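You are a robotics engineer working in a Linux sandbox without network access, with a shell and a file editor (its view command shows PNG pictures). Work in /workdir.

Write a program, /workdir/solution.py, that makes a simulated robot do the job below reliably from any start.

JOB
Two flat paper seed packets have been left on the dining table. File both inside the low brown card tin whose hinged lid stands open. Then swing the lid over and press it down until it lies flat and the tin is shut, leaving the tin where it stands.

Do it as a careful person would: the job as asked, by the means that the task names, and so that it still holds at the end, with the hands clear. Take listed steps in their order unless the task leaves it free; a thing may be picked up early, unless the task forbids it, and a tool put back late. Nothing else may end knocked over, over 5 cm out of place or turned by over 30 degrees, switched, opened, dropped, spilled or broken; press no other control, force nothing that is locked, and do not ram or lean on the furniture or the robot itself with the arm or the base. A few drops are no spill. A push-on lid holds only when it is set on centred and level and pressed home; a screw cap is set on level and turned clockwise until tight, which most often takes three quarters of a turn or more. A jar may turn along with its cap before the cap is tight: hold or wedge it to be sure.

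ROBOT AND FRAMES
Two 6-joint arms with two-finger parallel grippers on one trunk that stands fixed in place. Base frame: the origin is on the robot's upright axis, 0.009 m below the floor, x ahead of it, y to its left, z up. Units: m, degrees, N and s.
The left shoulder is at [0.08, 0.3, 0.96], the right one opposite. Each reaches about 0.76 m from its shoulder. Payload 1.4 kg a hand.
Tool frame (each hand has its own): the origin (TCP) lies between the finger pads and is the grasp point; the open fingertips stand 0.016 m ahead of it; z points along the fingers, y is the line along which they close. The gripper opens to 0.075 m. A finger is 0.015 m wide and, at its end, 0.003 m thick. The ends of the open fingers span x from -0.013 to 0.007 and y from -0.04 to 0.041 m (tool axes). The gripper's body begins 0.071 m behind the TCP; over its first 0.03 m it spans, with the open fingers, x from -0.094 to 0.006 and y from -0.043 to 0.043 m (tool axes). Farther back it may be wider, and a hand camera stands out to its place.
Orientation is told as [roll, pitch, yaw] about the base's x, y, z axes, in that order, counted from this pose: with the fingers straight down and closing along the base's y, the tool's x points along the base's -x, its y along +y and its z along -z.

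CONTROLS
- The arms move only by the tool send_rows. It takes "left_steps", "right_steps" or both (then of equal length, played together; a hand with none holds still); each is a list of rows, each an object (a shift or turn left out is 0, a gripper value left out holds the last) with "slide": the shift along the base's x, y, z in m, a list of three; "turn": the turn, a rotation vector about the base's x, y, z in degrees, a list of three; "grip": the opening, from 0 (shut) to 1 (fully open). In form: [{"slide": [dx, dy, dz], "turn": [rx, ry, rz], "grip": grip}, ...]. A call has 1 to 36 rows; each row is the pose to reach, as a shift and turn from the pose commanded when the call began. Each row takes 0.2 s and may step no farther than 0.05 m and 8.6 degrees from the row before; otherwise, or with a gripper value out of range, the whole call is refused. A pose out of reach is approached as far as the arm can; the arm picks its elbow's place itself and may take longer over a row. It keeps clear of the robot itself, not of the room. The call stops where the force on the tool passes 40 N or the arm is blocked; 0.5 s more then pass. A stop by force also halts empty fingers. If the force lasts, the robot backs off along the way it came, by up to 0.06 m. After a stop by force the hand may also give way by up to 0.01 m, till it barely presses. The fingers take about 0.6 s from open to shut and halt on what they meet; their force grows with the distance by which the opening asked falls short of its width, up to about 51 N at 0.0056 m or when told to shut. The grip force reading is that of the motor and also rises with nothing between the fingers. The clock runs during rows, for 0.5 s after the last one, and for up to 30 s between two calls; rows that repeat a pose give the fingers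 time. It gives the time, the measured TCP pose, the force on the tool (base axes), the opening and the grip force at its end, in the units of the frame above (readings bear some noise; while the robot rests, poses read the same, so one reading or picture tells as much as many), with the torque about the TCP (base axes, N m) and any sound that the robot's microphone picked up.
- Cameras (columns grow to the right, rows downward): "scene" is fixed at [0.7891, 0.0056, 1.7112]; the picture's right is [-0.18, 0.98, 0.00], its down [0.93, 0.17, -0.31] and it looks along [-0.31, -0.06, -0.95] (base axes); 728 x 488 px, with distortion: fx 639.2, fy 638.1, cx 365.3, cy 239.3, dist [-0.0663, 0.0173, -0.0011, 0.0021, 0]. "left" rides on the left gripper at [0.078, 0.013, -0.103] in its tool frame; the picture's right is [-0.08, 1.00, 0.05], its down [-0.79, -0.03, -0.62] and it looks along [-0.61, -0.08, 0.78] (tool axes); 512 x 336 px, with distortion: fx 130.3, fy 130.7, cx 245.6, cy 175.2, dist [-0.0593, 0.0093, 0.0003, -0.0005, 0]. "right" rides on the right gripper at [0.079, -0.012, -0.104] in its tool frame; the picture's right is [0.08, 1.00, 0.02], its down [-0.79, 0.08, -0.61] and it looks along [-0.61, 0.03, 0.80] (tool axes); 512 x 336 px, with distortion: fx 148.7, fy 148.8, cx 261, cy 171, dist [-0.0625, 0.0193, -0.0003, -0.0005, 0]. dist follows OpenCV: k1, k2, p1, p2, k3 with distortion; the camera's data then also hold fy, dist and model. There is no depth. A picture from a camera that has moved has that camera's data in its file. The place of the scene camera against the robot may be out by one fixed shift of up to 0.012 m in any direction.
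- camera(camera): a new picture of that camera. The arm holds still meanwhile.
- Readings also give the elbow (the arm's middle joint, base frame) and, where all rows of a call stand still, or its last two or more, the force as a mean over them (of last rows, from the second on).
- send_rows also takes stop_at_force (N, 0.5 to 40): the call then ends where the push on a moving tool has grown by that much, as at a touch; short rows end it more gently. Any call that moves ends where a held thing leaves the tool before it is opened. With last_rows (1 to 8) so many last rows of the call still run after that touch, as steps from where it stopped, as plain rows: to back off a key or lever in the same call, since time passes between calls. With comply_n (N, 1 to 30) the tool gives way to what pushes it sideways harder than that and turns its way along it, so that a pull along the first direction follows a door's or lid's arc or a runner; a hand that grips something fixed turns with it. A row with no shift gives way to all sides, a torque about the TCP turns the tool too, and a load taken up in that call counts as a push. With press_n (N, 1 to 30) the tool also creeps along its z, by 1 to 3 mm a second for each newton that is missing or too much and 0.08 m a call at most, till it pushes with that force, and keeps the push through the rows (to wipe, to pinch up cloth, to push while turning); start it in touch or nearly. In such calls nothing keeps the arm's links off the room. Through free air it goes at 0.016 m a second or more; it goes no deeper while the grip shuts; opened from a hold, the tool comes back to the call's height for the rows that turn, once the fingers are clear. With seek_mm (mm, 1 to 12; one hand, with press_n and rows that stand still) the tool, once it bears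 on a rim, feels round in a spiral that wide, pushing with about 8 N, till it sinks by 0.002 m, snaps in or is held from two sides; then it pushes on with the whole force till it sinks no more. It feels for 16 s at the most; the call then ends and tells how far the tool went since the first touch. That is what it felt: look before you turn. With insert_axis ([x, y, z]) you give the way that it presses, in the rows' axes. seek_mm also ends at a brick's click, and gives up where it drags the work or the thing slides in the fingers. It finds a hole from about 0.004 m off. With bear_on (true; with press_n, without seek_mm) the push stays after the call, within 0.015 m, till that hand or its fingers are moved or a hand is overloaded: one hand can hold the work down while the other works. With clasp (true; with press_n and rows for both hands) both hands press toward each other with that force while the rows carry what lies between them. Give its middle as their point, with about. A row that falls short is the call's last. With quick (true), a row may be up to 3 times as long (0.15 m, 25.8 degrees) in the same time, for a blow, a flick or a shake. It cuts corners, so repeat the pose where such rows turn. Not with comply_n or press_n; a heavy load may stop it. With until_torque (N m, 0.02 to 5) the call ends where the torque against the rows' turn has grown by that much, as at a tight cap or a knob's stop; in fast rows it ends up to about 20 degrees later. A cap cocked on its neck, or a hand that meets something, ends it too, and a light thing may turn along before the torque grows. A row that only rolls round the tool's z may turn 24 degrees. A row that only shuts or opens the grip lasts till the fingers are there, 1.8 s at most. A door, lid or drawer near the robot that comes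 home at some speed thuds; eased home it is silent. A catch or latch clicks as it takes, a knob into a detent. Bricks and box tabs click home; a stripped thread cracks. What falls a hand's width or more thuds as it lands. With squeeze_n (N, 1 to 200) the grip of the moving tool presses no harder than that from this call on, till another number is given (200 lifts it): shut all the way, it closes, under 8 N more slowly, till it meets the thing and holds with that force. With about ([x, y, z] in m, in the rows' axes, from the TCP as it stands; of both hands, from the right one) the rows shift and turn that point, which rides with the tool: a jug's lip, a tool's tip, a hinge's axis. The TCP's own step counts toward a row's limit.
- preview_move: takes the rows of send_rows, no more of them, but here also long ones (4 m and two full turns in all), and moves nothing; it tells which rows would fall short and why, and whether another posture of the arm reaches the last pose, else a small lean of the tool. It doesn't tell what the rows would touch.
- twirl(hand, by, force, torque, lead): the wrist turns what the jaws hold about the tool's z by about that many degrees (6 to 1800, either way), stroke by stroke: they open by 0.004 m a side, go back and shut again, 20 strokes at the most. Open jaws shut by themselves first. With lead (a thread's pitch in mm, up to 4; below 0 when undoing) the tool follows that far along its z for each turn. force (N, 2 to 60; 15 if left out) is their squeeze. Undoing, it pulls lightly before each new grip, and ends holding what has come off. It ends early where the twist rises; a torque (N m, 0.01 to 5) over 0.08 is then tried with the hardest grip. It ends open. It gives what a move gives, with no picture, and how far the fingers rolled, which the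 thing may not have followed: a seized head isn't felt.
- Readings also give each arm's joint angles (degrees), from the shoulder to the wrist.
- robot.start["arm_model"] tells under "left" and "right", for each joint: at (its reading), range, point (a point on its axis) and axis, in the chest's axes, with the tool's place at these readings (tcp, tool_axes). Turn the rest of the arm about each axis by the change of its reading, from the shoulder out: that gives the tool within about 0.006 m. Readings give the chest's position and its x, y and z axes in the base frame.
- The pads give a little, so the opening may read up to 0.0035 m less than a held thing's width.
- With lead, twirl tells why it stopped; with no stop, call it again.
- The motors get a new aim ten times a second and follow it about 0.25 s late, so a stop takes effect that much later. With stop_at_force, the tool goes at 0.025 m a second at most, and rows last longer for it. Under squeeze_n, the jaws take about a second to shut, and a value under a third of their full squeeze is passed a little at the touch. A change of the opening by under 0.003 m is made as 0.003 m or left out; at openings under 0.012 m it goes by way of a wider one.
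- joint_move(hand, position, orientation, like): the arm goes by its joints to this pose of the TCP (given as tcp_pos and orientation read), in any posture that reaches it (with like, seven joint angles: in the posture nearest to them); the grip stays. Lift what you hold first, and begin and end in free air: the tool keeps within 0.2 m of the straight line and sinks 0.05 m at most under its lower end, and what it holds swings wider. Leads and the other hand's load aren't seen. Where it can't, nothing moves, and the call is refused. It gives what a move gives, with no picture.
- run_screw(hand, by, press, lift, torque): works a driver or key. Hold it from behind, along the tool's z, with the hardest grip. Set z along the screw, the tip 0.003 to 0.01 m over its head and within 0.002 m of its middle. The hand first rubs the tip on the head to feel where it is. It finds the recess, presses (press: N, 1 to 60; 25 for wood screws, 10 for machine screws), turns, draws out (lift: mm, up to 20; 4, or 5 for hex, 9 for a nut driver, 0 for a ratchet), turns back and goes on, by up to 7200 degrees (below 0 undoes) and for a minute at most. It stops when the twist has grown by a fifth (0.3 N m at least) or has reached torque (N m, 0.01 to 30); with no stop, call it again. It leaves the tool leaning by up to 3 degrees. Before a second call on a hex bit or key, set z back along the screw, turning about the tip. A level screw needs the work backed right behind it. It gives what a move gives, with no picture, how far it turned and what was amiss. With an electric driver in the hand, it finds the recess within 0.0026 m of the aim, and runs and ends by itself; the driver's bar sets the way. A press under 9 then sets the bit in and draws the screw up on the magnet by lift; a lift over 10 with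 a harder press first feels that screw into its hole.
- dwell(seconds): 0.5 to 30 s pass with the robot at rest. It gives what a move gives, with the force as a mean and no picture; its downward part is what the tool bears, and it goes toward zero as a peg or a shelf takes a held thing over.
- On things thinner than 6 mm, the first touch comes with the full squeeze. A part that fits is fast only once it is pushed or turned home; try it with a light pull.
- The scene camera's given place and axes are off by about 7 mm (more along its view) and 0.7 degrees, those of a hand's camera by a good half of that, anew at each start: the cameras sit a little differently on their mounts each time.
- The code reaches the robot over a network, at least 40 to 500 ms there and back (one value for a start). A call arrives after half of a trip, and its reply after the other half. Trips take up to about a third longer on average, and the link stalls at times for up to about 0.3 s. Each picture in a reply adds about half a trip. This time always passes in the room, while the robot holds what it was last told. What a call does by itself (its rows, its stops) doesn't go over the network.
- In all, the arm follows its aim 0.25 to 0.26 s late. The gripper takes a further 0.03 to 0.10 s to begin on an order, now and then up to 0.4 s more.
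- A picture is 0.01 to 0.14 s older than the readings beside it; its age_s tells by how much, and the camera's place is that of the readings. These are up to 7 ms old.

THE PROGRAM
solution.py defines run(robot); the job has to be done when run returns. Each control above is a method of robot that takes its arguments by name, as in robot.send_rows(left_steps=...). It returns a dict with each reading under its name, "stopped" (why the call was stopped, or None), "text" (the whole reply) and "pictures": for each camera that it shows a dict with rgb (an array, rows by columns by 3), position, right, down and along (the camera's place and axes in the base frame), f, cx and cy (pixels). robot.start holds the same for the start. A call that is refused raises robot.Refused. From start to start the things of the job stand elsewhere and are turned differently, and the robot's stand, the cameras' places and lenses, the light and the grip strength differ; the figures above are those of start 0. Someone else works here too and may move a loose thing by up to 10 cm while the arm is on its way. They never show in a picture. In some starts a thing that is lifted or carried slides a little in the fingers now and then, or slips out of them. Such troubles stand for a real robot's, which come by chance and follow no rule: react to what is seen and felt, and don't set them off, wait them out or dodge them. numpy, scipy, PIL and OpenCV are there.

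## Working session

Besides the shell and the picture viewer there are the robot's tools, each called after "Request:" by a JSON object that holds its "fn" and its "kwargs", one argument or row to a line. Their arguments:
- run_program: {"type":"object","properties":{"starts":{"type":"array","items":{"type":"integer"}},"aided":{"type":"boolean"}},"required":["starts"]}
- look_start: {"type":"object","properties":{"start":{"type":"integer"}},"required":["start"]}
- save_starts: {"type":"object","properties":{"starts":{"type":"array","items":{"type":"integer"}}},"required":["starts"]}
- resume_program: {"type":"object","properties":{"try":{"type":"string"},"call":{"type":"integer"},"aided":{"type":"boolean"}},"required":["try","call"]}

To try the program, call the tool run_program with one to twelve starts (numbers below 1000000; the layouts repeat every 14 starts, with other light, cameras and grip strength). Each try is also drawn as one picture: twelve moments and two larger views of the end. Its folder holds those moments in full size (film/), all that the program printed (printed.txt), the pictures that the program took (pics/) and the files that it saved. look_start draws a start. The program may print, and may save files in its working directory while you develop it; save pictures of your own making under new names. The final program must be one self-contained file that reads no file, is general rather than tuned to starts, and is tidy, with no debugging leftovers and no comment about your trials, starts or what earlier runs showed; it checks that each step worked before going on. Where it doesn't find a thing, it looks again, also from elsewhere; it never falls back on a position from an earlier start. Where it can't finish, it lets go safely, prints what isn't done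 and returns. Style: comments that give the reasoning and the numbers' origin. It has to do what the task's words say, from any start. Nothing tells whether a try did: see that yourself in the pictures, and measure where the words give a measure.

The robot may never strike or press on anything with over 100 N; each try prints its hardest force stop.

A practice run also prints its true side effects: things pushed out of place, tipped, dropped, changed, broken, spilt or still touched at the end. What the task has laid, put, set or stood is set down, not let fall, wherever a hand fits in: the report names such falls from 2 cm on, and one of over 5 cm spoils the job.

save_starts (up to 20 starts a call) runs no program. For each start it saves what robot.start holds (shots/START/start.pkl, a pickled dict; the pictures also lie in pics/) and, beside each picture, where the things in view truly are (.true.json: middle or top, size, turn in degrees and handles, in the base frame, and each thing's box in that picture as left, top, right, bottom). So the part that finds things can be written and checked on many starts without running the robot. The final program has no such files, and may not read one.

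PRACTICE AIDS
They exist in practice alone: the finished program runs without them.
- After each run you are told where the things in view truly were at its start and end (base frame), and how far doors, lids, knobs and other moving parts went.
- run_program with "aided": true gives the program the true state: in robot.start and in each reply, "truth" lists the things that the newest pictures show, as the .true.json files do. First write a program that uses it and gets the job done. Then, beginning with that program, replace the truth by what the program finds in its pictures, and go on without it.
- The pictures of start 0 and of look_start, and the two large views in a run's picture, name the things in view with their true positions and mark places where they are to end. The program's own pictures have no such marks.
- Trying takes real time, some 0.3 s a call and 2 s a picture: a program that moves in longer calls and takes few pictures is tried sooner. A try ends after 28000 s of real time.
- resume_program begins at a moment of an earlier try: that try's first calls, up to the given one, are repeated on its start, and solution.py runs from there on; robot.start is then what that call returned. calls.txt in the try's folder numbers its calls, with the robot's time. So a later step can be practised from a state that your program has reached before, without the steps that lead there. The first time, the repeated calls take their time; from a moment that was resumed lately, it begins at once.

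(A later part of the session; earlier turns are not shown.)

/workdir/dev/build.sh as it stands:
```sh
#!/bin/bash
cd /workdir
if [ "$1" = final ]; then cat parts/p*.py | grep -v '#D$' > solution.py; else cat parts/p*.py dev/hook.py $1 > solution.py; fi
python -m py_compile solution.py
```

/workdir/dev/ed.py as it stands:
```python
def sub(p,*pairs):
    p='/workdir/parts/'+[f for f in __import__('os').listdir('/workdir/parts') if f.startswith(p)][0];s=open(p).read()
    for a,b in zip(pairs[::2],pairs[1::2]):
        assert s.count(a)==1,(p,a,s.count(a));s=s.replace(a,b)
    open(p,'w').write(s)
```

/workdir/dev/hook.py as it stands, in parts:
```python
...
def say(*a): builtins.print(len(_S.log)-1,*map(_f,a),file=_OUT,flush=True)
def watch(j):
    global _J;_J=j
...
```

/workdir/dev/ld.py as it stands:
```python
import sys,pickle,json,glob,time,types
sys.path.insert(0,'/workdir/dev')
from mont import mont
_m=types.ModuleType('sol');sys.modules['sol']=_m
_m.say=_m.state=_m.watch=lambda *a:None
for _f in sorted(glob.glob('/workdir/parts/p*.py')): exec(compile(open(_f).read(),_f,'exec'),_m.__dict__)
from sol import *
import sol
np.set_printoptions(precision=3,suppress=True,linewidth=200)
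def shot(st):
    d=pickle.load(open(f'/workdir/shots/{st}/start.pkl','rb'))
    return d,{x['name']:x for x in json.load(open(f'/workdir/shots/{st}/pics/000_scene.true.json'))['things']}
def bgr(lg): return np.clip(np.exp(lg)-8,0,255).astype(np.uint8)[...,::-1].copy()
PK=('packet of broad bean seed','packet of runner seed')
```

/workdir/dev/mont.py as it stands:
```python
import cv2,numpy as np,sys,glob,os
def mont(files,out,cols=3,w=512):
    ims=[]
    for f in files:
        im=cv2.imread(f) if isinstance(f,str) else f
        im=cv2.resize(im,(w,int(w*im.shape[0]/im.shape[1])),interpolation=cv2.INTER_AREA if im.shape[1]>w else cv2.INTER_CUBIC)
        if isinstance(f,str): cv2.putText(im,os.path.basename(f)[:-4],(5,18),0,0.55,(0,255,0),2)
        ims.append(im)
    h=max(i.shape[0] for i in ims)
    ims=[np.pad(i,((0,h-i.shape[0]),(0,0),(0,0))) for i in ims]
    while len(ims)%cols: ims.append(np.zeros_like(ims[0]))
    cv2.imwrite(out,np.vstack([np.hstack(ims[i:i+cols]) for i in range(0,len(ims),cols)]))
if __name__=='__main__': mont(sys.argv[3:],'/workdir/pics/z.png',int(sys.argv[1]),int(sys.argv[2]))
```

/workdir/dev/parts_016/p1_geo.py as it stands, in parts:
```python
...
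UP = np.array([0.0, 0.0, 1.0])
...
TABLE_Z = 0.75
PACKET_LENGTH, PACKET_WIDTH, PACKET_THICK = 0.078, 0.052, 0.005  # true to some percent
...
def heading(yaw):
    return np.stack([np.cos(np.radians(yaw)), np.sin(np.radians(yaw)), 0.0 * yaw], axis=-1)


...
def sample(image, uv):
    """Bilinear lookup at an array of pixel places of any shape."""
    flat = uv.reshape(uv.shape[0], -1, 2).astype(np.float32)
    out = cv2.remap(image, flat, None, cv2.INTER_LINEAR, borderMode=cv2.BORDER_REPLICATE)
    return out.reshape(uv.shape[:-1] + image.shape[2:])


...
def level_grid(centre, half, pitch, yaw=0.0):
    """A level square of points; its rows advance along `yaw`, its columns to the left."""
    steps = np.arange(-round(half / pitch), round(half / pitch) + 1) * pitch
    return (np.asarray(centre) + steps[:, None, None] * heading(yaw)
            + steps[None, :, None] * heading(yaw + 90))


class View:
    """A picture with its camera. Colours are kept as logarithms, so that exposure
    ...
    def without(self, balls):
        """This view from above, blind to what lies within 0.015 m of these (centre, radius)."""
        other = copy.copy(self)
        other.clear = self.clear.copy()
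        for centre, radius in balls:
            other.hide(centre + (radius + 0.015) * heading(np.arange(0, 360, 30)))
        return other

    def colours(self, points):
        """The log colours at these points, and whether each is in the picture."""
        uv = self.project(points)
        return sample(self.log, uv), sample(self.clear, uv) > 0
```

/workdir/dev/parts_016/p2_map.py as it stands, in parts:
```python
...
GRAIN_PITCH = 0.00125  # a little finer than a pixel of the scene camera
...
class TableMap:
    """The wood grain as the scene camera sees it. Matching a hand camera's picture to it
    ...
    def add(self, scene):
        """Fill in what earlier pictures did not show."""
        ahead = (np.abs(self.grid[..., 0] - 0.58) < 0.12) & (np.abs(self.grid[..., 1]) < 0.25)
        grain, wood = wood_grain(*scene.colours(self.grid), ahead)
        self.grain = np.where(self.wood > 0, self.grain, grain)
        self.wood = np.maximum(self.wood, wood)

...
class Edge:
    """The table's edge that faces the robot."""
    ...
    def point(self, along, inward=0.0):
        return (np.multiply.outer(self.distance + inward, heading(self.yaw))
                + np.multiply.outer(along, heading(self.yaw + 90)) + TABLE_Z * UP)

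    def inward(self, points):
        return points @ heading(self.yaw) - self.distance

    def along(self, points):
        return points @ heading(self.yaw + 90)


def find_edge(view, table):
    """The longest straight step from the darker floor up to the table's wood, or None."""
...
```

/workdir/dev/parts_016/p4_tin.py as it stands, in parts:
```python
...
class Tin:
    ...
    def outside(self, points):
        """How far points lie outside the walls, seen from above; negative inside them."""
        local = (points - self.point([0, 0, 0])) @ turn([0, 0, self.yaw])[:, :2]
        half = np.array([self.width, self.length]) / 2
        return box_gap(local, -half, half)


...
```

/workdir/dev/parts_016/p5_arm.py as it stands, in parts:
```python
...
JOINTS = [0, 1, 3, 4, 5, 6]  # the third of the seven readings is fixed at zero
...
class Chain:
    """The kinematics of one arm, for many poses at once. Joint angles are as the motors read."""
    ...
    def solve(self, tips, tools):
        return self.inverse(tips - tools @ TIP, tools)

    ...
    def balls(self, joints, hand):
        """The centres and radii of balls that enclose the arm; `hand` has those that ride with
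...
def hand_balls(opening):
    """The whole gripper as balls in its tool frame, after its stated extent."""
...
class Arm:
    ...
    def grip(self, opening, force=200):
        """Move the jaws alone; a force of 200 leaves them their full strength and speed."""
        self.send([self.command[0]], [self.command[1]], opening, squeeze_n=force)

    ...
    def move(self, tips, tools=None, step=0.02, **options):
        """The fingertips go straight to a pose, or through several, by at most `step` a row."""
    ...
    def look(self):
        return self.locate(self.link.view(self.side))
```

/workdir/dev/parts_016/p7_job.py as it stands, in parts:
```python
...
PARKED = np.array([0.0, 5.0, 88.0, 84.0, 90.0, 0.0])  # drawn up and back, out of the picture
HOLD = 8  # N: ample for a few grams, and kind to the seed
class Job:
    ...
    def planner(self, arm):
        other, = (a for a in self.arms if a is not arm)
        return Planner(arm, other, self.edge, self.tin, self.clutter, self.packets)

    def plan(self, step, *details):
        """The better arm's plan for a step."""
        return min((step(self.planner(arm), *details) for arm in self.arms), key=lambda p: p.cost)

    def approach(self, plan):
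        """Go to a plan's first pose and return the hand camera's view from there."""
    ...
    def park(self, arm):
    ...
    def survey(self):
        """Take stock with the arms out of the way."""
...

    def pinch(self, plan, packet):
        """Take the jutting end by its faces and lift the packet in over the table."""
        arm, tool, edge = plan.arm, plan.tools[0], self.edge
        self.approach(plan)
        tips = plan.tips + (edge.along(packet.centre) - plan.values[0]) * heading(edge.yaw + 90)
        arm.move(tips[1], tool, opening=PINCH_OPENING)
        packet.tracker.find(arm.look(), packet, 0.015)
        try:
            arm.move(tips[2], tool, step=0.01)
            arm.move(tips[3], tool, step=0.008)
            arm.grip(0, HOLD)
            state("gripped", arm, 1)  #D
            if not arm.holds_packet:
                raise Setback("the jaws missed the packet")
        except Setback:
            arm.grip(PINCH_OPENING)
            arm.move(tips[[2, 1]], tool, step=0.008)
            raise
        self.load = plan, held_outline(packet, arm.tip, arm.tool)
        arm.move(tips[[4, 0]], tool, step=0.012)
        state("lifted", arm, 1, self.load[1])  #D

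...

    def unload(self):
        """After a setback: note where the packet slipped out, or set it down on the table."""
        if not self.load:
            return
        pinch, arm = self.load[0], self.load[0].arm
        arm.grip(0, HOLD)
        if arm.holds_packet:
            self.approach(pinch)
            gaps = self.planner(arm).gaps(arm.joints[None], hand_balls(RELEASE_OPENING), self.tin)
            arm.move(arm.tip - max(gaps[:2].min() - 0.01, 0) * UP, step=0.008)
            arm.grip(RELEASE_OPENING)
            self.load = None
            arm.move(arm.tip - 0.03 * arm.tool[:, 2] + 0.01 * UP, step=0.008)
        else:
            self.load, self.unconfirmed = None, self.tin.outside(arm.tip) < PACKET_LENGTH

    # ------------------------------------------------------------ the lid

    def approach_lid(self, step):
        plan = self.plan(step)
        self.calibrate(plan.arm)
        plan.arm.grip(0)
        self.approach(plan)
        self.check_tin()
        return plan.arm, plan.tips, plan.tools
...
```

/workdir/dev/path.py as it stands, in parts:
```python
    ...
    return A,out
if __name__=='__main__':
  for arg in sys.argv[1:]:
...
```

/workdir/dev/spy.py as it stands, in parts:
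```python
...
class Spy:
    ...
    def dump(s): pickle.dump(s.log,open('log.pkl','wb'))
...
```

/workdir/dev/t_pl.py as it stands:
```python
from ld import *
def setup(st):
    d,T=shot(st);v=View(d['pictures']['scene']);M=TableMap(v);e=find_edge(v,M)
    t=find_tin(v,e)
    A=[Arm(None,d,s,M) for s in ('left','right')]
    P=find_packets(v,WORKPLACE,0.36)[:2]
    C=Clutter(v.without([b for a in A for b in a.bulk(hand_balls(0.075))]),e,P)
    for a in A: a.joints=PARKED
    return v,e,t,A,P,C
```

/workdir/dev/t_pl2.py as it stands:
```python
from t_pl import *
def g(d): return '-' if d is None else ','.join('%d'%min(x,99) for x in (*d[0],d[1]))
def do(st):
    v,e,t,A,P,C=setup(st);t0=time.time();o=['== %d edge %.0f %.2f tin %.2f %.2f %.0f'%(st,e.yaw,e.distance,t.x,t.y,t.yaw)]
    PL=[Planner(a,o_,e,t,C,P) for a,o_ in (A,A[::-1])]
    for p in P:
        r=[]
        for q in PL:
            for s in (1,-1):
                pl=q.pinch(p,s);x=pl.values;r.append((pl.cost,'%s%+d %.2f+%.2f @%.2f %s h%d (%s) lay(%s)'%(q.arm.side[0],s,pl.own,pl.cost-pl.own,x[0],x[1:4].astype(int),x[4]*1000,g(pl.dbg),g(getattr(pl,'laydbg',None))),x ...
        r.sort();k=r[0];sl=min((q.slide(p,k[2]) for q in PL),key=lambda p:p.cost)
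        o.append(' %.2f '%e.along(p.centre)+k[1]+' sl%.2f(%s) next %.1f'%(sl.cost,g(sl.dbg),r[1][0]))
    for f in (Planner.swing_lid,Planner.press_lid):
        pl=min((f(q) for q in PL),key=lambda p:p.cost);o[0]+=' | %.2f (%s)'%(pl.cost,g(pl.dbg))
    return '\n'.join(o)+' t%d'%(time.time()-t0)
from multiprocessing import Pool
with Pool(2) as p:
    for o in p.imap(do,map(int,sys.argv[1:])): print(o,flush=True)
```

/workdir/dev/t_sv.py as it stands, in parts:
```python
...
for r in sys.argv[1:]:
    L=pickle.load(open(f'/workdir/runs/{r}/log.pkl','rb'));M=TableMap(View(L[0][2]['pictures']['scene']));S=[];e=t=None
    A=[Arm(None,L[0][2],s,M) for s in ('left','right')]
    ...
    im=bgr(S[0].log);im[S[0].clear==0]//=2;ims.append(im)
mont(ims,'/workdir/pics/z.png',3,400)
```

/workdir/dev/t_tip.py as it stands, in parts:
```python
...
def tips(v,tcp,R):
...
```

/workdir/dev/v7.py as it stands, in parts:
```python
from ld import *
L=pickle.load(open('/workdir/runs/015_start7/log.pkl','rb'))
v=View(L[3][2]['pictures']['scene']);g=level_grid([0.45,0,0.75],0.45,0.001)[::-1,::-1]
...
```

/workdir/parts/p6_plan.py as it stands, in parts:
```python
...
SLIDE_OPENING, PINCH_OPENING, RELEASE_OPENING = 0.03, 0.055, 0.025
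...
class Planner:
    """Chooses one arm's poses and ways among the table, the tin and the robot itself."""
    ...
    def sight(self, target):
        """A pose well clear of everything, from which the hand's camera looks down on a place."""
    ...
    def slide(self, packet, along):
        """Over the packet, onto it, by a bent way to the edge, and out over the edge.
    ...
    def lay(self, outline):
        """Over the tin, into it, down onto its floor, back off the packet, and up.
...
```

```bash
cd /workdir/dev && python - <<'E'
from ed import sub
s=open('/workdir/parts/p7_job.py').read()
a=s.index('    def unload(');b=s.index('    # ------------------------------------------------------------ the lid')
sub('p7',s[a:b],'''    def unload(self):
        """After a setback: put the packet back at the edge, or note where it slipped out."""
        if not self.load:
            return
        pinch, arm = self.load[0], self.load[0].arm
        arm.grip(0, HOLD)
        if arm.holds_packet:
            self.approach(pinch)
            arm.move(pinch.tips[[4, 3]], pinch.tools[0], step=0.008)
            self.let_go(pinch)
        else:
            self.load, self.unconfirmed = None, self.tin.outside(arm.tip) < PACKET_LENGTH

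''','''    def pinch(self, plan, packet):
''','''    def let_go(self, pinch):
        """Open the jaws at the edge and back them off the jutting end."""
        pinch.arm.grip(PINCH_OPENING)
        self.load = None
        pinch.arm.move(pinch.tips[[2, 1]], pinch.tools[0], step=0.008)

    def pinch(self, plan, packet):
''','''        tips = plan.tips + (edge.along(packet.centre) - plan.values[0]) * heading(edge.yaw + 90)
''','''        tips += (edge.along(packet.centre) - plan.values[0]) * heading(edge.yaw + 90)
''','''        arm, tool, edge = plan.arm, plan.tools[0], self.edge
''','''        arm, tips, tool, edge = plan.arm, plan.tips, plan.tools[0], self.edge
''','''            arm.grip(PINCH_OPENING)
            arm.move(tips[[2, 1]], tool, step=0.008)
''','''            self.let_go(plan)
''')
E
./build.sh; python t_pl2.py 7 21 35 49
```

```text
== 7 edge -41 0.25 tin 0.44 -0.03 23 | 0.05 (82,51,16,99,99,19) | 0.00 (77,27,20,99,99,23)
 0.10 l-1 5.46+0.93 @0.21 [-39  15   0] h44 (9,2,22,18,99,8) lay(33,11,46,74,99,32) sl6.63(44,7,34,99,99,24) next 6.5
 0.47 l-1 0.83+0.97 @0.62 [79 13  2] h81 (10,65,59,99,99,7) lay(33,14,30,99,99,11) sl0.30(45,73,52,99,99,11) next 1.9 t15
== 21 edge -42 0.25 tin 0.44 -0.03 21 | 0.05 (99,61,17,99,99,27) | 0.00 (76,27,20,99,99,23)
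 0.11 l-1 5.08+0.97 @0.22 [-39  14   0] h52 (10,2,23,23,99,8) lay(33,11,49,81,99,31) sl5.59(41,6,68,41,99,32) next 6.1
 0.49 l-1 0.80+0.95 @0.60 [78 13  2] h82 (10,39,33,96,99,7) lay(33,14,31,99,99,11) sl0.27(45,74,48,99,99,11) next 2.4 t14
== 35 edge -41 0.24 tin 0.44 -0.01 22 | 0.05 (99,60,18,99,99,20) | 0.00 (76,27,20,99,99,22)
 0.12 l-1 5.15+0.99 @0.23 [-39  14   0] h48 (9,2,22,22,99,9) lay(33,11,47,78,99,32) sl5.84(43,6,80,40,89,35) next 6.2
 0.49 l-1 0.78+0.98 @0.61 [79 14  1] h79 (10,41,35,94,99,7) lay(33,14,30,99,99,11) sl0.26(45,76,52,99,99,11) next 1.8 t14
== 49 edge -41 0.27 tin 0.46 -0.04 23 | 0.05 (99,61,17,99,99,20) | 0.00 (77,26,20,99,99,19)
 0.11 l-1 5.04+0.93 @0.21 [-35  17 -12] h53 (9,2,23,19,99,10) lay(34,11,46,90,99,29) sl4.23(41,6,63,29,98,31) next 6.2
 0.49 l-1 0.81+0.94 @0.63 [79 13  2] h80 (10,68,63,99,99,8) lay(33,14,30,99,99,11) sl0.37(44,72,53,95,99,9) next 2.2 t13
```

```bash
cd /workdir/dev && cat > t_side.py <<'E'
from t_pl import *
def g(d): return '-' if d is None else ','.join('%d'%min(x,99) for x in (*d[0],d[1]))
v,e,t,A,P,C=setup(7);p=min(P,key=lambda p:p.centre[1]);print(e)
s=Edge(e.yaw+90,e.ends[0]-0.02,(-e.distance-0.6,-e.distance));print(s.point(np.array(s.ends)),s.inward(p.centre),s.along(p.centre))
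PL=[Planner(a,o_,s,t,C,P) for a,o_ in (A,A[::-1])]
for q in PL:
    for sd in (1,-1):
        pl=q.pinch(p,sd);x=pl.values;print('%s%+d %.2f+%.2f @%.2f %s h%d (%s) lay(%s)'%(q.arm.side[0],sd,pl.own,pl.cost-pl.own,x[0],x[1:4].astype(int),x[4]*1000,g(pl.dbg),g(getattr(pl,'laydbg',None))),pl.tips[3])
        if pl.cost<10:
            sl=q.slide(p,x[0]);print('  slide',sl.cost,g(sl.dbg))
            c,r=q.chain.balls(q.chain.solve(pl.tips,pl.tools),hand_balls(PINCH_OPENING));print('  out',(s.inward(c)-r).min(axis=1))
E
python t_side.py; ls ../runs | grep "start7$"; python - <<'E'
from ld import *
ims=[]
for r in sorted(glob.glob('/workdir/runs/016_*'))+['/workdir/runs/015_start7']:
    L=pickle.load(open(r+'/log.pkl','rb'));M=TableMap(View(L[0][2]['pictures']['scene']))
    v=View(next(o for n,k,o in L if n=='camera' and k['camera']=='scene')['pictures']['scene']);M.add(v);e=find_edge(v,M)
    g=level_grid(e.point(np.mean(e.ends),0.3),0.55,0.002,e.yaw)[75:-100][::-1,::-1];c,s=v.colours(g);im=bgr(c);im[~s]=0
    for x in e.ends: cv2.circle(im,(int(275-(x-np.mean(e.ends))/0.002),325),4,(255,0,0),-1)
    cv2.putText(im,r[-7:],(10,30),0,1,(0,0,255),2);ims.append(im)
mont(ims,'/workdir/pics/z.png',4,450)
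E
```

```text
Edge(yaw=np.float64(-41.26432175187671), distance=np.float64(0.25306955370345685), ends=(np.float64(-0.047999999999999376), np.float64(0.6560000000000012)))
[[ 0.596 -0.614  0.75 ]
 [ 0.145 -0.218  0.75 ]] 0.16672669346731697 -0.45264733365625104
l+1 15.26+0.00 @-0.41 [-85  15   1] h99 (12,99,99,-70,99,11) lay(-) [ 0.26  -0.327  0.755]
l-1 36.14+0.00 @-0.81 [-39   8 -15] h91 (-) lay(-) [ 0.558 -0.6    0.758]
r+1 1.22+0.55 @-0.69 [-88  33   0] h99 (12,99,99,23,99,11) lay(17,11,14,99,99,23) [ 0.471 -0.512  0.747]
  slide 0.36975274530795926 41,65,99,78,48,15
  out [-0.132 -0.154 -0.146 -0.146 -0.145]
r-1 0.84+0.57 @-0.36 [85 33  2] h86 (14,99,99,21,99,7) lay(18,11,14,99,99,29) [ 0.221 -0.293  0.747]
  slide 0.25544362659818554 40,32,86,24,99,29
  out [-0.122 -0.154 -0.151 -0.144 -0.14 ]
014_start7
015_start7
```

View /workdir/pics/z.png

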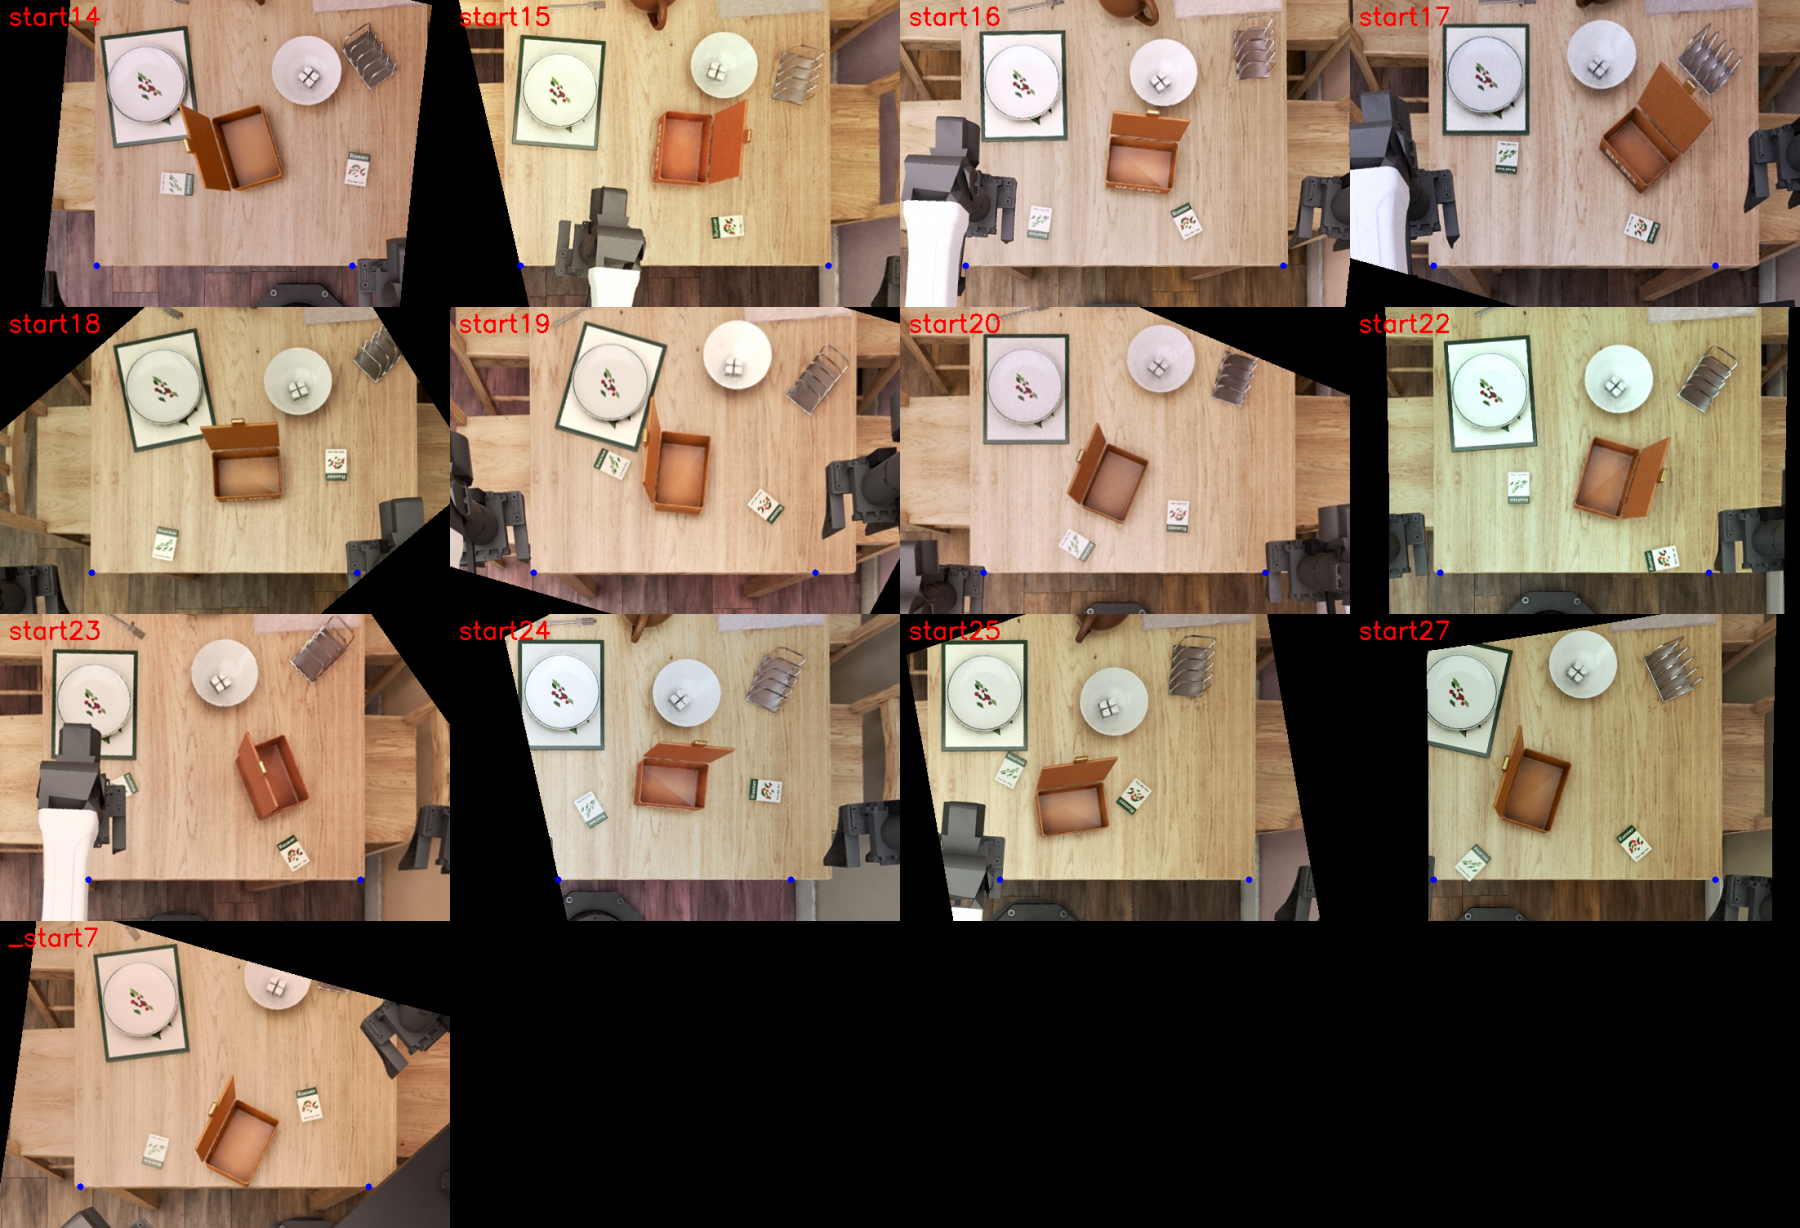

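```bash
cd /workdir/dev && cat > t_side2.py <<'E'
from ld import *
def prof(v,M,e,sign):
    yaw=e.yaw+90*sign;end=e.ends[0] if sign>0 else -e.ends[1]
    ds=end+np.arange(-0.16,0.01,0.001);pl=-sign*(e.distance+np.arange(0,0.5,0.008))
    pts=ds[:,None,None]*heading(yaw)+TABLE_Z*UP+pl[None,:,None]*heading(yaw+90)
    (near,s1),(far,s2)=(v.colours(pts+s*heading(yaw)) for s in (-0.002,0.002))
    cells=(pts+0.016*heading(yaw)-M.grid[0,0])[...,1::-1]/GRAIN_PITCH
    w=sample(M.wood,cells)*s1*s2;r=(far-near).mean(axis=2)
    return ds,np.clip(r,-0.2,0.2)*w,w
def do(a):
    if isinstance(a,int):
        d,T=shot(a);v=View(d['pictures']['scene']);M=TableMap(v);J=[Chain(d,s) for s in ('left','right')]
        v=v.without([b for c,s in zip(J,('left','right')) for b in zip(*[x[0] if x.ndim==3 else x for x in c.balls(np.array(d[s+'_joint angles'])[JOINTS][None],hand_balls(.075))])])
    else:
        L=pickle.load(open(a+'/log.pkl','rb'));d=L[0][2];M=TableMap(View(d['pictures']['scene']))
        v=View(next(o for n,k,o in L if n=='camera' and k['camera']=='scene')['pictures']['scene'])
        v=v.without([b for s in ('left','right') for b in zip(*[x[0] if x.ndim==3 else x for x in Chain(d,s).balls(PARKED[None],hand_balls(.075))])]);M.add(v)
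    e=find_edge(v,M);o=str(a)[-7:];W=0
    for sign in (1,-1):
        ds,r,w=prof(v,M,e,sign);p=r.sum(axis=1);i=p.argmax();W-=ds[i]
        o+=' | off %4d peak %.1f 2nd %.1f rows %2d >.06: %2d >.12: %2d'%((ds[-1]-0.009-ds[i])*1000,p[i],p[abs(ds-ds[i])>0.006].max(),w[i].sum(),(r[i]>0.06).sum(),(r[i]>0.12).sum())
    return o+' W %.3f'%W
from multiprocessing import Pool
with Pool(2) as p:
    for o in p.imap(do,sorted(glob.glob('/workdir/runs/016_*'))+['/workdir/runs/015_start7']+list(range(7,100,14))): print(o,flush=True)
E
python t_side2.py; sed -i 's/e.ends\[0\]-0.02/e.ends[0]-0.067/' t_side.py; python t_side.py
```

```text
start14 | off   80 peak 3.6 2nd 3.5 rows 37 >.06: 23 >.12: 20 | off    6 peak 4.3 2nd 2.0 rows 55 >.06: 26 >.12: 19 W 0.702
start15 | off    5 peak 10.6 2nd 4.3 rows 62 >.06: 59 >.12: 52 | off   42 peak 5.7 2nd 0.9 rows 30 >.06: 31 >.12: 29 W 0.799
start16 | off   10 peak 10.6 2nd 5.1 rows 54 >.06: 55 >.12: 54 | off   14 peak 2.4 2nd 0.5 rows 19 >.06: 12 >.12: 12 W 0.800
start17 | off  108 peak 2.7 2nd 1.4 rows 13 >.06: 16 >.12: 14 | off   13 peak 3.4 2nd 0.3 rows 18 >.06: 19 >.12: 18 W 0.809
start18 | off  148 peak 5.1 2nd 2.1 rows 25 >.06: 26 >.12: 26 | off    3 peak 7.6 2nd 6.2 rows 58 >.06: 52 >.12: 29 W 0.799
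start19 | off  101 peak 5.6 2nd 2.9 rows 29 >.06: 30 >.12: 28 | off   10 peak 4.4 2nd 0.6 rows 34 >.06: 27 >.12: 19 W 0.799
start20 | off   73 peak 9.1 2nd 3.9 rows 46 >.06: 47 >.12: 46 | off   35 peak 7.0 2nd 1.1 rows 57 >.06: 43 >.12: 28 W 0.796
start22 | off   -9 peak 1.2 2nd 1.2 rows 36 >.06:  9 >.12:  0 | off   17 peak 6.3 2nd 1.5 rows 41 >.06: 40 >.12: 26 W 0.664
start23 | off   10 peak 11.4 2nd 5.3 rows 61 >.06: 61 >.12: 57 | off  117 peak 1.2 2nd 0.0 rows  8 >.06:  7 >.12:  5 W 0.791
start24 | off   98 peak 6.2 2nd 2.6 rows 46 >.06: 40 >.12: 30 | off   -9 peak 2.1 2nd 0.9 rows 37 >.06: 16 >.12:  0 W 0.649
start25 | off   15 peak 11.2 2nd 7.1 rows 62 >.06: 61 >.12: 57 | off   28 peak 1.4 2nd 1.2 rows 15 >.06: 12 >.12:  2 W 0.651
start27 | off   17 peak 11.8 2nd 7.2 rows 60 >.06: 61 >.12: 60 | off   11 peak 1.9 2nd 1.9 rows 27 >.06: 16 >.12:  5 W 0.716
_start7 | off   69 peak 4.2 2nd 1.7 rows 21 >.06: 21 >.12: 21 | off   15 peak 7.2 2nd 1.8 rows 62 >.06: 43 >.12: 28 W 0.788
7 | off   36 peak 0.9 2nd 0.6 rows 16 >.06:  6 >.12:  0 | off   15 peak 7.4 2nd 1.7 rows 61 >.06: 46 >.12: 28 W 0.755
21 | off   69 peak 3.2 2nd 3.0 rows 45 >.06: 30 >.12:  4 | off    4 peak 0.1 2nd 0.0 rows  3 >.06:  0 >.12:  0 W 0.593
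35 | off    7 peak 0.7 2nd 0.6 rows 11 >.06:  6 >.12:  4 | off    2 peak 0.0 2nd 0.0 rows  7 >.06:  0 >.12:  0 W 0.625
49 | off   60 peak 0.7 2nd 0.6 rows 15 >.06:  2 >.12:  0 | off   17 peak 5.7 2nd 1.9 rows 60 >.06: 30 >.12: 22 W 0.765
63 | off   12 peak 0.7 2nd 0.7 rows 12 >.06:  8 >.12:  4 | off   46 peak 7.1 2nd 2.2 rows 57 >.06: 45 >.12: 29 W 0.666
77 | off   27 peak 1.4 2nd 1.0 rows 11 >.06: 13 >.12:  4 | off   88 peak 5.4 2nd 2.5 rows 35 >.06: 35 >.12: 28 W 0.707
91 | off  118 peak 1.6 2nd 0.7 rows  7 >.06:  9 >.12:  8 | off   15 peak 7.4 2nd 2.5 rows 56 >.06: 43 >.12: 33 W 0.805
Edge(yaw=np.float64(-41.26432175187671), distance=np.float64(0.25306955370345685), ends=(np.float64(-0.047999999999999376), np.float64(0.6560000000000012)))
[[ 0.565 -0.649  0.75 ]
 [ 0.114 -0.253  0.75 ]] 0.21372669346731699 -0.45264733365625104
l+1 15.35+0.00 @-0.35 [-85  15   1] h98 (11,99,99,-98,99,11) lay(-) [ 0.188 -0.326  0.755]
l-1 37.25+0.00 @-0.81 [-40   8 -18] h98 (-) lay(-) [ 0.525 -0.638  0.758]
r+1 1.35+0.57 @-0.73 [-86  29   1] h98 (13,99,99,23,99,11) lay(18,11,14,99,99,24) [ 0.475 -0.578  0.749]
  slide 0.44135094119097423 41,72,99,24,75,11
  out [-0.096 -0.124 -0.124 -0.12  -0.115]
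r-1 1.21+0.53 @-0.40 [89 38  3] h86 (14,99,99,19,99,5) lay(16,11,14,99,99,28) [ 0.218 -0.355  0.747]
  slide 0.281422412762246 38,51,91,24,99,26
  out [-0.09  -0.12  -0.12  -0.116 -0.111]
```

```bash
cd /workdir && cat > dev/e4.py <<'E'


def _run(robot):
    job=Job(robot);watch(job);job.survey();out={'edge':job.edge,'scene':job.scenes[0].__dict__.copy(),'views':[]}
    out['edge']=astuple(job.edge)
    for sign in (1,-1):
        end=job.edge.ends[sign<0];arm=job.arms[sign>0]
        v=arm.look();out['views'].append((sign,'park',dict(v.__dict__)))
        for d in (0.12,0.0):
            plan=job.planner(arm).sight(job.edge.point(end+sign*d,0.15))
            if plan.cost<1:
                v=job.approach(plan);out['views'].append((sign,d,dict(v.__dict__)))
            else: say('no sight',sign,d,plan.cost)
        job.park(arm)
    pickle.dump(out,open('side.pkl','wb'))
E
dev/build.sh dev/e4.py
```

```text
(no output)
```

Request:
{"fn": "run_program", "kwargs": {
  "starts": [7,21,35,49,14,18,22],
  "aided": true
}}

```text
start 7: the program ran to its end; ended at 43 s after 15 calls; force stops 0; side effects: none; picture: runs/017_start7/film.png
truly, at the start (base frame, m): packet of broad bean seed middle [0.583, 0.145, 0.744], turned 33.0 degrees; recipes tin middle [0.45, -0.022, 0.768], turned -68.0 degrees; packet of runner seed middle [0.418, -0.215, 0.744], turned -119.0 degrees; recipes tin lid middle [0.51, 0.003, 0.861], turned to 92.2 degrees (shut 0.0, open 105.0)
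truly, at the end (base frame, m): packet of broad bean seed middle [0.583, 0.145, 0.744], turned 33.0 degrees; recipes tin middle [0.45, -0.022, 0.768], turned -68.0 degrees; packet of runner seed middle [0.418, -0.215, 0.744], turned -119.0 degrees; recipes tin lid middle [0.51, 0.003, 0.861], turned to 92.2 degrees (shut 0.0, open 105.0); sugar lump middle [0.669, -0.333, 0.761], turned -65.0 degrees; sugar bowl middle [0.683, -0.337, 0.773], turned -65.0 degrees; sugar lump middle [0.677, -0.35, 0.761], turned -65.0 degrees
truly, parts that move: recipes tin lid turns from 0 (shut) to 105 (open) degrees: 92.2 at the start, 92.2 to 92.2 on the way, 92.2 at the end

start 21: the program ran to its end; ended at 34 s after 14 calls; force stops 0; side effects: none; picture: runs/017_start21/film.png
truly, at the start (base frame, m): packet of broad bean seed middle [0.583, 0.145, 0.744], turned 33.0 degrees; recipes tin middle [0.45, -0.022, 0.768], turned -68.0 degrees; packet of runner seed middle [0.418, -0.215, 0.744], turned -119.0 degrees; recipes tin lid middle [0.51, 0.003, 0.861], turned to 92.2 degrees (shut 0.0, open 105.0)
truly, at the end (base frame, m): packet of broad bean seed middle [0.583, 0.145, 0.744], turned 33.0 degrees; recipes tin middle [0.45, -0.022, 0.768], turned -68.0 degrees; packet of runner seed middle [0.418, -0.215, 0.744], turned -119.0 degrees; recipes tin lid middle [0.51, 0.003, 0.861], turned to 92.2 degrees (shut 0.0, open 105.0); sugar lump middle [0.669, -0.333, 0.761], turned -65.0 degrees
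truly, parts that move: recipes tin lid turns from 0 (shut) to 105 (open) degrees: 92.2 at the start, 92.2 to 92.2 on the way, 92.2 at the end

start 35: the program ran to its end; ended at 53 s after 16 calls; force stops 0; side effects: none; picture: runs/017_start35/film.png
truly, at the start (base frame, m): packet of broad bean seed middle [0.583, 0.145, 0.744], turned 33.0 degrees; recipes tin middle [0.45, -0.022, 0.768], turned -68.0 degrees; packet of runner seed middle [0.418, -0.215, 0.744], turned -119.0 degrees; recipes tin lid middle [0.51, 0.003, 0.861], turned to 92.2 degrees (shut 0.0, open 105.0)
truly, at the end (base frame, m): packet of broad bean seed middle [0.583, 0.145, 0.744], turned 33.0 degrees; recipes tin middle [0.45, -0.022, 0.768], turned -68.0 degrees; packet of runner seed middle [0.418, -0.215, 0.744], turned -119.0 degrees; recipes tin lid middle [0.51, 0.003, 0.861], turned to 92.2 degrees (shut 0.0, open 105.0); sugar lump middle [0.669, -0.333, 0.761], turned -65.0 degrees; sugar bowl middle [0.683, -0.337, 0.773], turned -65.0 degrees; sugar lump middle [0.677, -0.35, 0.761], turned -65.0 degrees
truly, parts that move: recipes tin lid turns from 0 (shut) to 105 (open) degrees: 92.2 at the start, 92.2 to 92.2 on the way, 92.2 at the end

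start 49: the program ran to its end; ended at 48 s after 16 calls; force stops 0; side effects: none; picture: runs/017_start49/film.png
truly, at the start (base frame, m): packet of broad bean seed middle [0.583, 0.145, 0.744], turned 33.0 degrees; recipes tin middle [0.45, -0.022, 0.768], turned -68.0 degrees; packet of runner seed middle [0.418, -0.215, 0.744], turned -119.0 degrees; recipes tin lid middle [0.51, 0.003, 0.861], turned to 92.2 degrees (shut 0.0, open 105.0)
truly, at the end (base frame, m): packet of broad bean seed middle [0.583, 0.145, 0.744], turned 33.0 degrees; recipes tin middle [0.45, -0.022, 0.768], turned -68.0 degrees; packet of runner seed middle [0.418, -0.215, 0.744], turned -119.0 degrees; recipes tin lid middle [0.51, 0.003, 0.861], turned to 92.2 degrees (shut 0.0, open 105.0); sugar lump middle [0.669, -0.333, 0.761], turned -65.0 degrees; sugar bowl middle [0.683, -0.337, 0.773], turned -65.0 degrees
truly, parts that move: recipes tin lid turns from 0 (shut) to 105 (open) degrees: 92.2 at the start, 92.2 to 92.2 on the way, 92.2 at the end

start 14: the program ran to its end; ended at 42 s after 15 calls; force stops 0; side effects: none; picture: runs/017_start14/film.png
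truly, at the start (base frame, m): packet of broad bean seed middle [0.575, 0.177, 0.761], turned 174.0 degrees; recipes tin middle [0.646, -0.005, 0.786], turned 15.0 degrees; packet of runner seed middle [0.593, -0.255, 0.761], turned -101.0 degrees; recipes tin lid middle [0.628, 0.064, 0.879], turned to 97.4 degrees (shut 0.0, open 105.0); tea plate middle [0.81, 0.232, 0.774], turned -175.0 degrees; place mat middle [0.81, 0.232, 0.761], turned -175.0 degrees; sugar lump middle [0.797, -0.15, 0.779], turned -42.0 degrees
truly, at the end (base frame, m): packet of broad bean seed middle [0.575, 0.177, 0.761], turned 174.0 degrees; recipes tin middle [0.646, -0.005, 0.786], turned 15.0 degrees; packet of runner seed middle [0.593, -0.255, 0.761], turned -101.0 degrees; recipes tin lid middle [0.628, 0.064, 0.879], turned to 97.4 degrees (shut 0.0, open 105.0)
truly, parts that move: recipes tin lid turns from 0 (shut) to 105 (open) degrees: 97.4 at the start, 97.4 to 97.4 on the way, 97.4 at the end

start 18: the program ran to its end; ended at 49 s after 16 calls; force stops 0; side effects: none; picture: runs/017_start18/film.png
truly, at the start (base frame, m): packet of broad bean seed middle [0.481, 0.156, 0.76], turned -105.0 degrees; recipes tin middle [0.624, -0.059, 0.783], turned -91.0 degrees; packet of runner seed middle [0.641, -0.273, 0.76], turned 86.0 degrees; recipes tin lid middle [0.685, -0.06, 0.87], turned to 92.5 degrees (shut 0.0, open 105.0); sugar lump middle [0.81, -0.187, 0.778], turned 19.0 degrees; sugar lump middle [0.817, -0.207, 0.778], turned 19.0 degrees; sugar bowl middle [0.822, -0.194, 0.79], turned 19.0 degrees
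truly, at the end (base frame, m): packet of broad bean seed middle [0.481, 0.156, 0.76], turned -105.0 degrees; recipes tin middle [0.624, -0.059, 0.783], turned -91.0 degrees; packet of runner seed middle [0.641, -0.273, 0.76], turned 86.0 degrees; recipes tin lid middle [0.685, -0.06, 0.87], turned to 92.5 degrees (shut 0.0, open 105.0)
truly, parts that move: recipes tin lid turns from 0 (shut) to 105 (open) degrees: 92.5 at the start, 92.5 to 92.5 on the way, 92.5 at the end

start 22: the program ran to its end; ended at 44 s after 15 calls; force stops 0; side effects: none; picture: runs/017_start22/film.png
truly, at the start (base frame, m): packet of broad bean seed middle [0.518, 0.097, 0.754], turned 89.0 degrees; recipes tin middle [0.529, -0.109, 0.777], turned 163.0 degrees; packet of runner seed middle [0.338, -0.247, 0.754], turned 11.0 degrees; recipes tin lid middle [0.506, -0.181, 0.866], turned to 103.1 degrees (shut 0.0, open 105.0); toast rack middle [0.762, -0.358, 0.783], turned -34.0 degrees; sugar lump middle [0.736, -0.14, 0.771], turned -43.0 degrees; tea plate middle [0.748, 0.161, 0.766], turned -177.0 degrees; sugar lump middle [0.749, -0.153, 0.771], turned -43.0 degrees; place mat middle [0.748, 0.161, 0.754], turned -177.0 degrees; sugar bowl middle [0.75, -0.139, 0.783], turned -43.0 degrees; sugar lump middle [0.751, -0.125, 0.771], turned -43.0 degrees; sugar lump middle [0.765, -0.138, 0.771], turned -43.0 degrees
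truly, at the end (base frame, m): packet of broad bean seed middle [0.518, 0.097, 0.754], turned 89.0 degrees; recipes tin middle [0.529, -0.109, 0.777], turned 163.0 degrees; packet of runner seed middle [0.338, -0.247, 0.754], turned 11.0 degrees; recipes tin lid middle [0.506, -0.181, 0.866], turned to 103.1 degrees (shut 0.0, open 105.0)
truly, parts that move: recipes tin lid turns from 0 (shut) to 105 (open) degrees: 103.1 at the start, 103.1 to 103.1 on the way, 103.1 at the end
```

```bash
cd /workdir/dev && grep -h "plan\|no sight\|FAILED" ../runs/017_start{7,21,35}/out.txt | cut -c1-120; cat > t_side3.py <<'E'
from ld import *
def load(r):
    o=pickle.load(open(r+'/side.pkl','rb'));e=Edge(*o['edge'])
    def V(d): v=View.__new__(View);v.__dict__=d;return v
    return e,V(o['scene']),[(s,d,V(x)) for s,d,x in o['views']]
if __name__=='__main__':
  ims=[]
  for r in sorted(glob.glob('/workdir/runs/017_*')):
    e,sc,vs=load(r)
    for sign in (1,-1):
        al=e.ends[sign<0]-sign*np.arange(-0.05,0.22,0.001);g=e.point(al[None],np.arange(0.35,-0.03,-0.002)[:,None])
        for k in ('scene','park',0.12,0.0):
            v=sc if k=='scene' else next((v for s,d,v in vs if s==sign and d==k),None)
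            im=np.zeros(g.shape,np.uint8)
            if v: c,s=v.colours(g);im=bgr(c);im[~s]=0
            cv2.putText(im,f'{r[-2:]} {sign} {k}',(4,14),0,0.5,(255,0,0),2);ims.append(im)
  mont(ims,'/workdir/pics/z.png',8,230)
E
python t_side3.py
```

```text
0   look left FAILED [9 11 1.0]
4 plan right cost -0.00 [125.7 68.3 180.0 0.249] [[99 98 99 99 99] 24]
6 plan right cost -0.00 [54.7 68.3 -180.0 0.313] [[99 99 99 63 99] 27]
10   look left FAILED [18 19 2.0]
10 plan left cost 0.03 [-58.1 62.8 -159.3 0.231] [[74 99 99 99 99] 11]
12 plan left cost 0.13 [-34.9 54.9 -145.2 0.320] [[99 99 99 99 99] 11]
0   look left FAILED None
3 plan right cost -0.00 [137.1 68.3 -180.0 0.266] [[99 86 99 99 96] 13]
5 plan right cost -0.00 [162.9 68.3 180.0 0.225] [[78 99 99 99 99] 22]
9   look left FAILED None
9 plan left cost 0.03 [-60.9 63.2 -160.0 0.229] [[72 99 99 99 99] 11]
11 plan left cost 0.10 [-39.9 56.6 -147.7 0.304] [[99 99 99 99 99] 11]
0   look left FAILED None
4 plan right cost -0.00 [105.7 68.3 180.0 0.268] [[99 92 99 99 97] 29]
6 plan right cost -0.00 [-59.9 68.3 -180.0 0.273] [[99 99 99 53 99] 37]
11   look left FAILED None
11 plan left cost 0.02 [-61.5 64.2 -162.9 0.220] [[65 99 99 99 99] 11]
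13 plan left cost 0.11 [-38.8 56.2 -148.0 0.319] [[99 99 99 99 99] 11]
```

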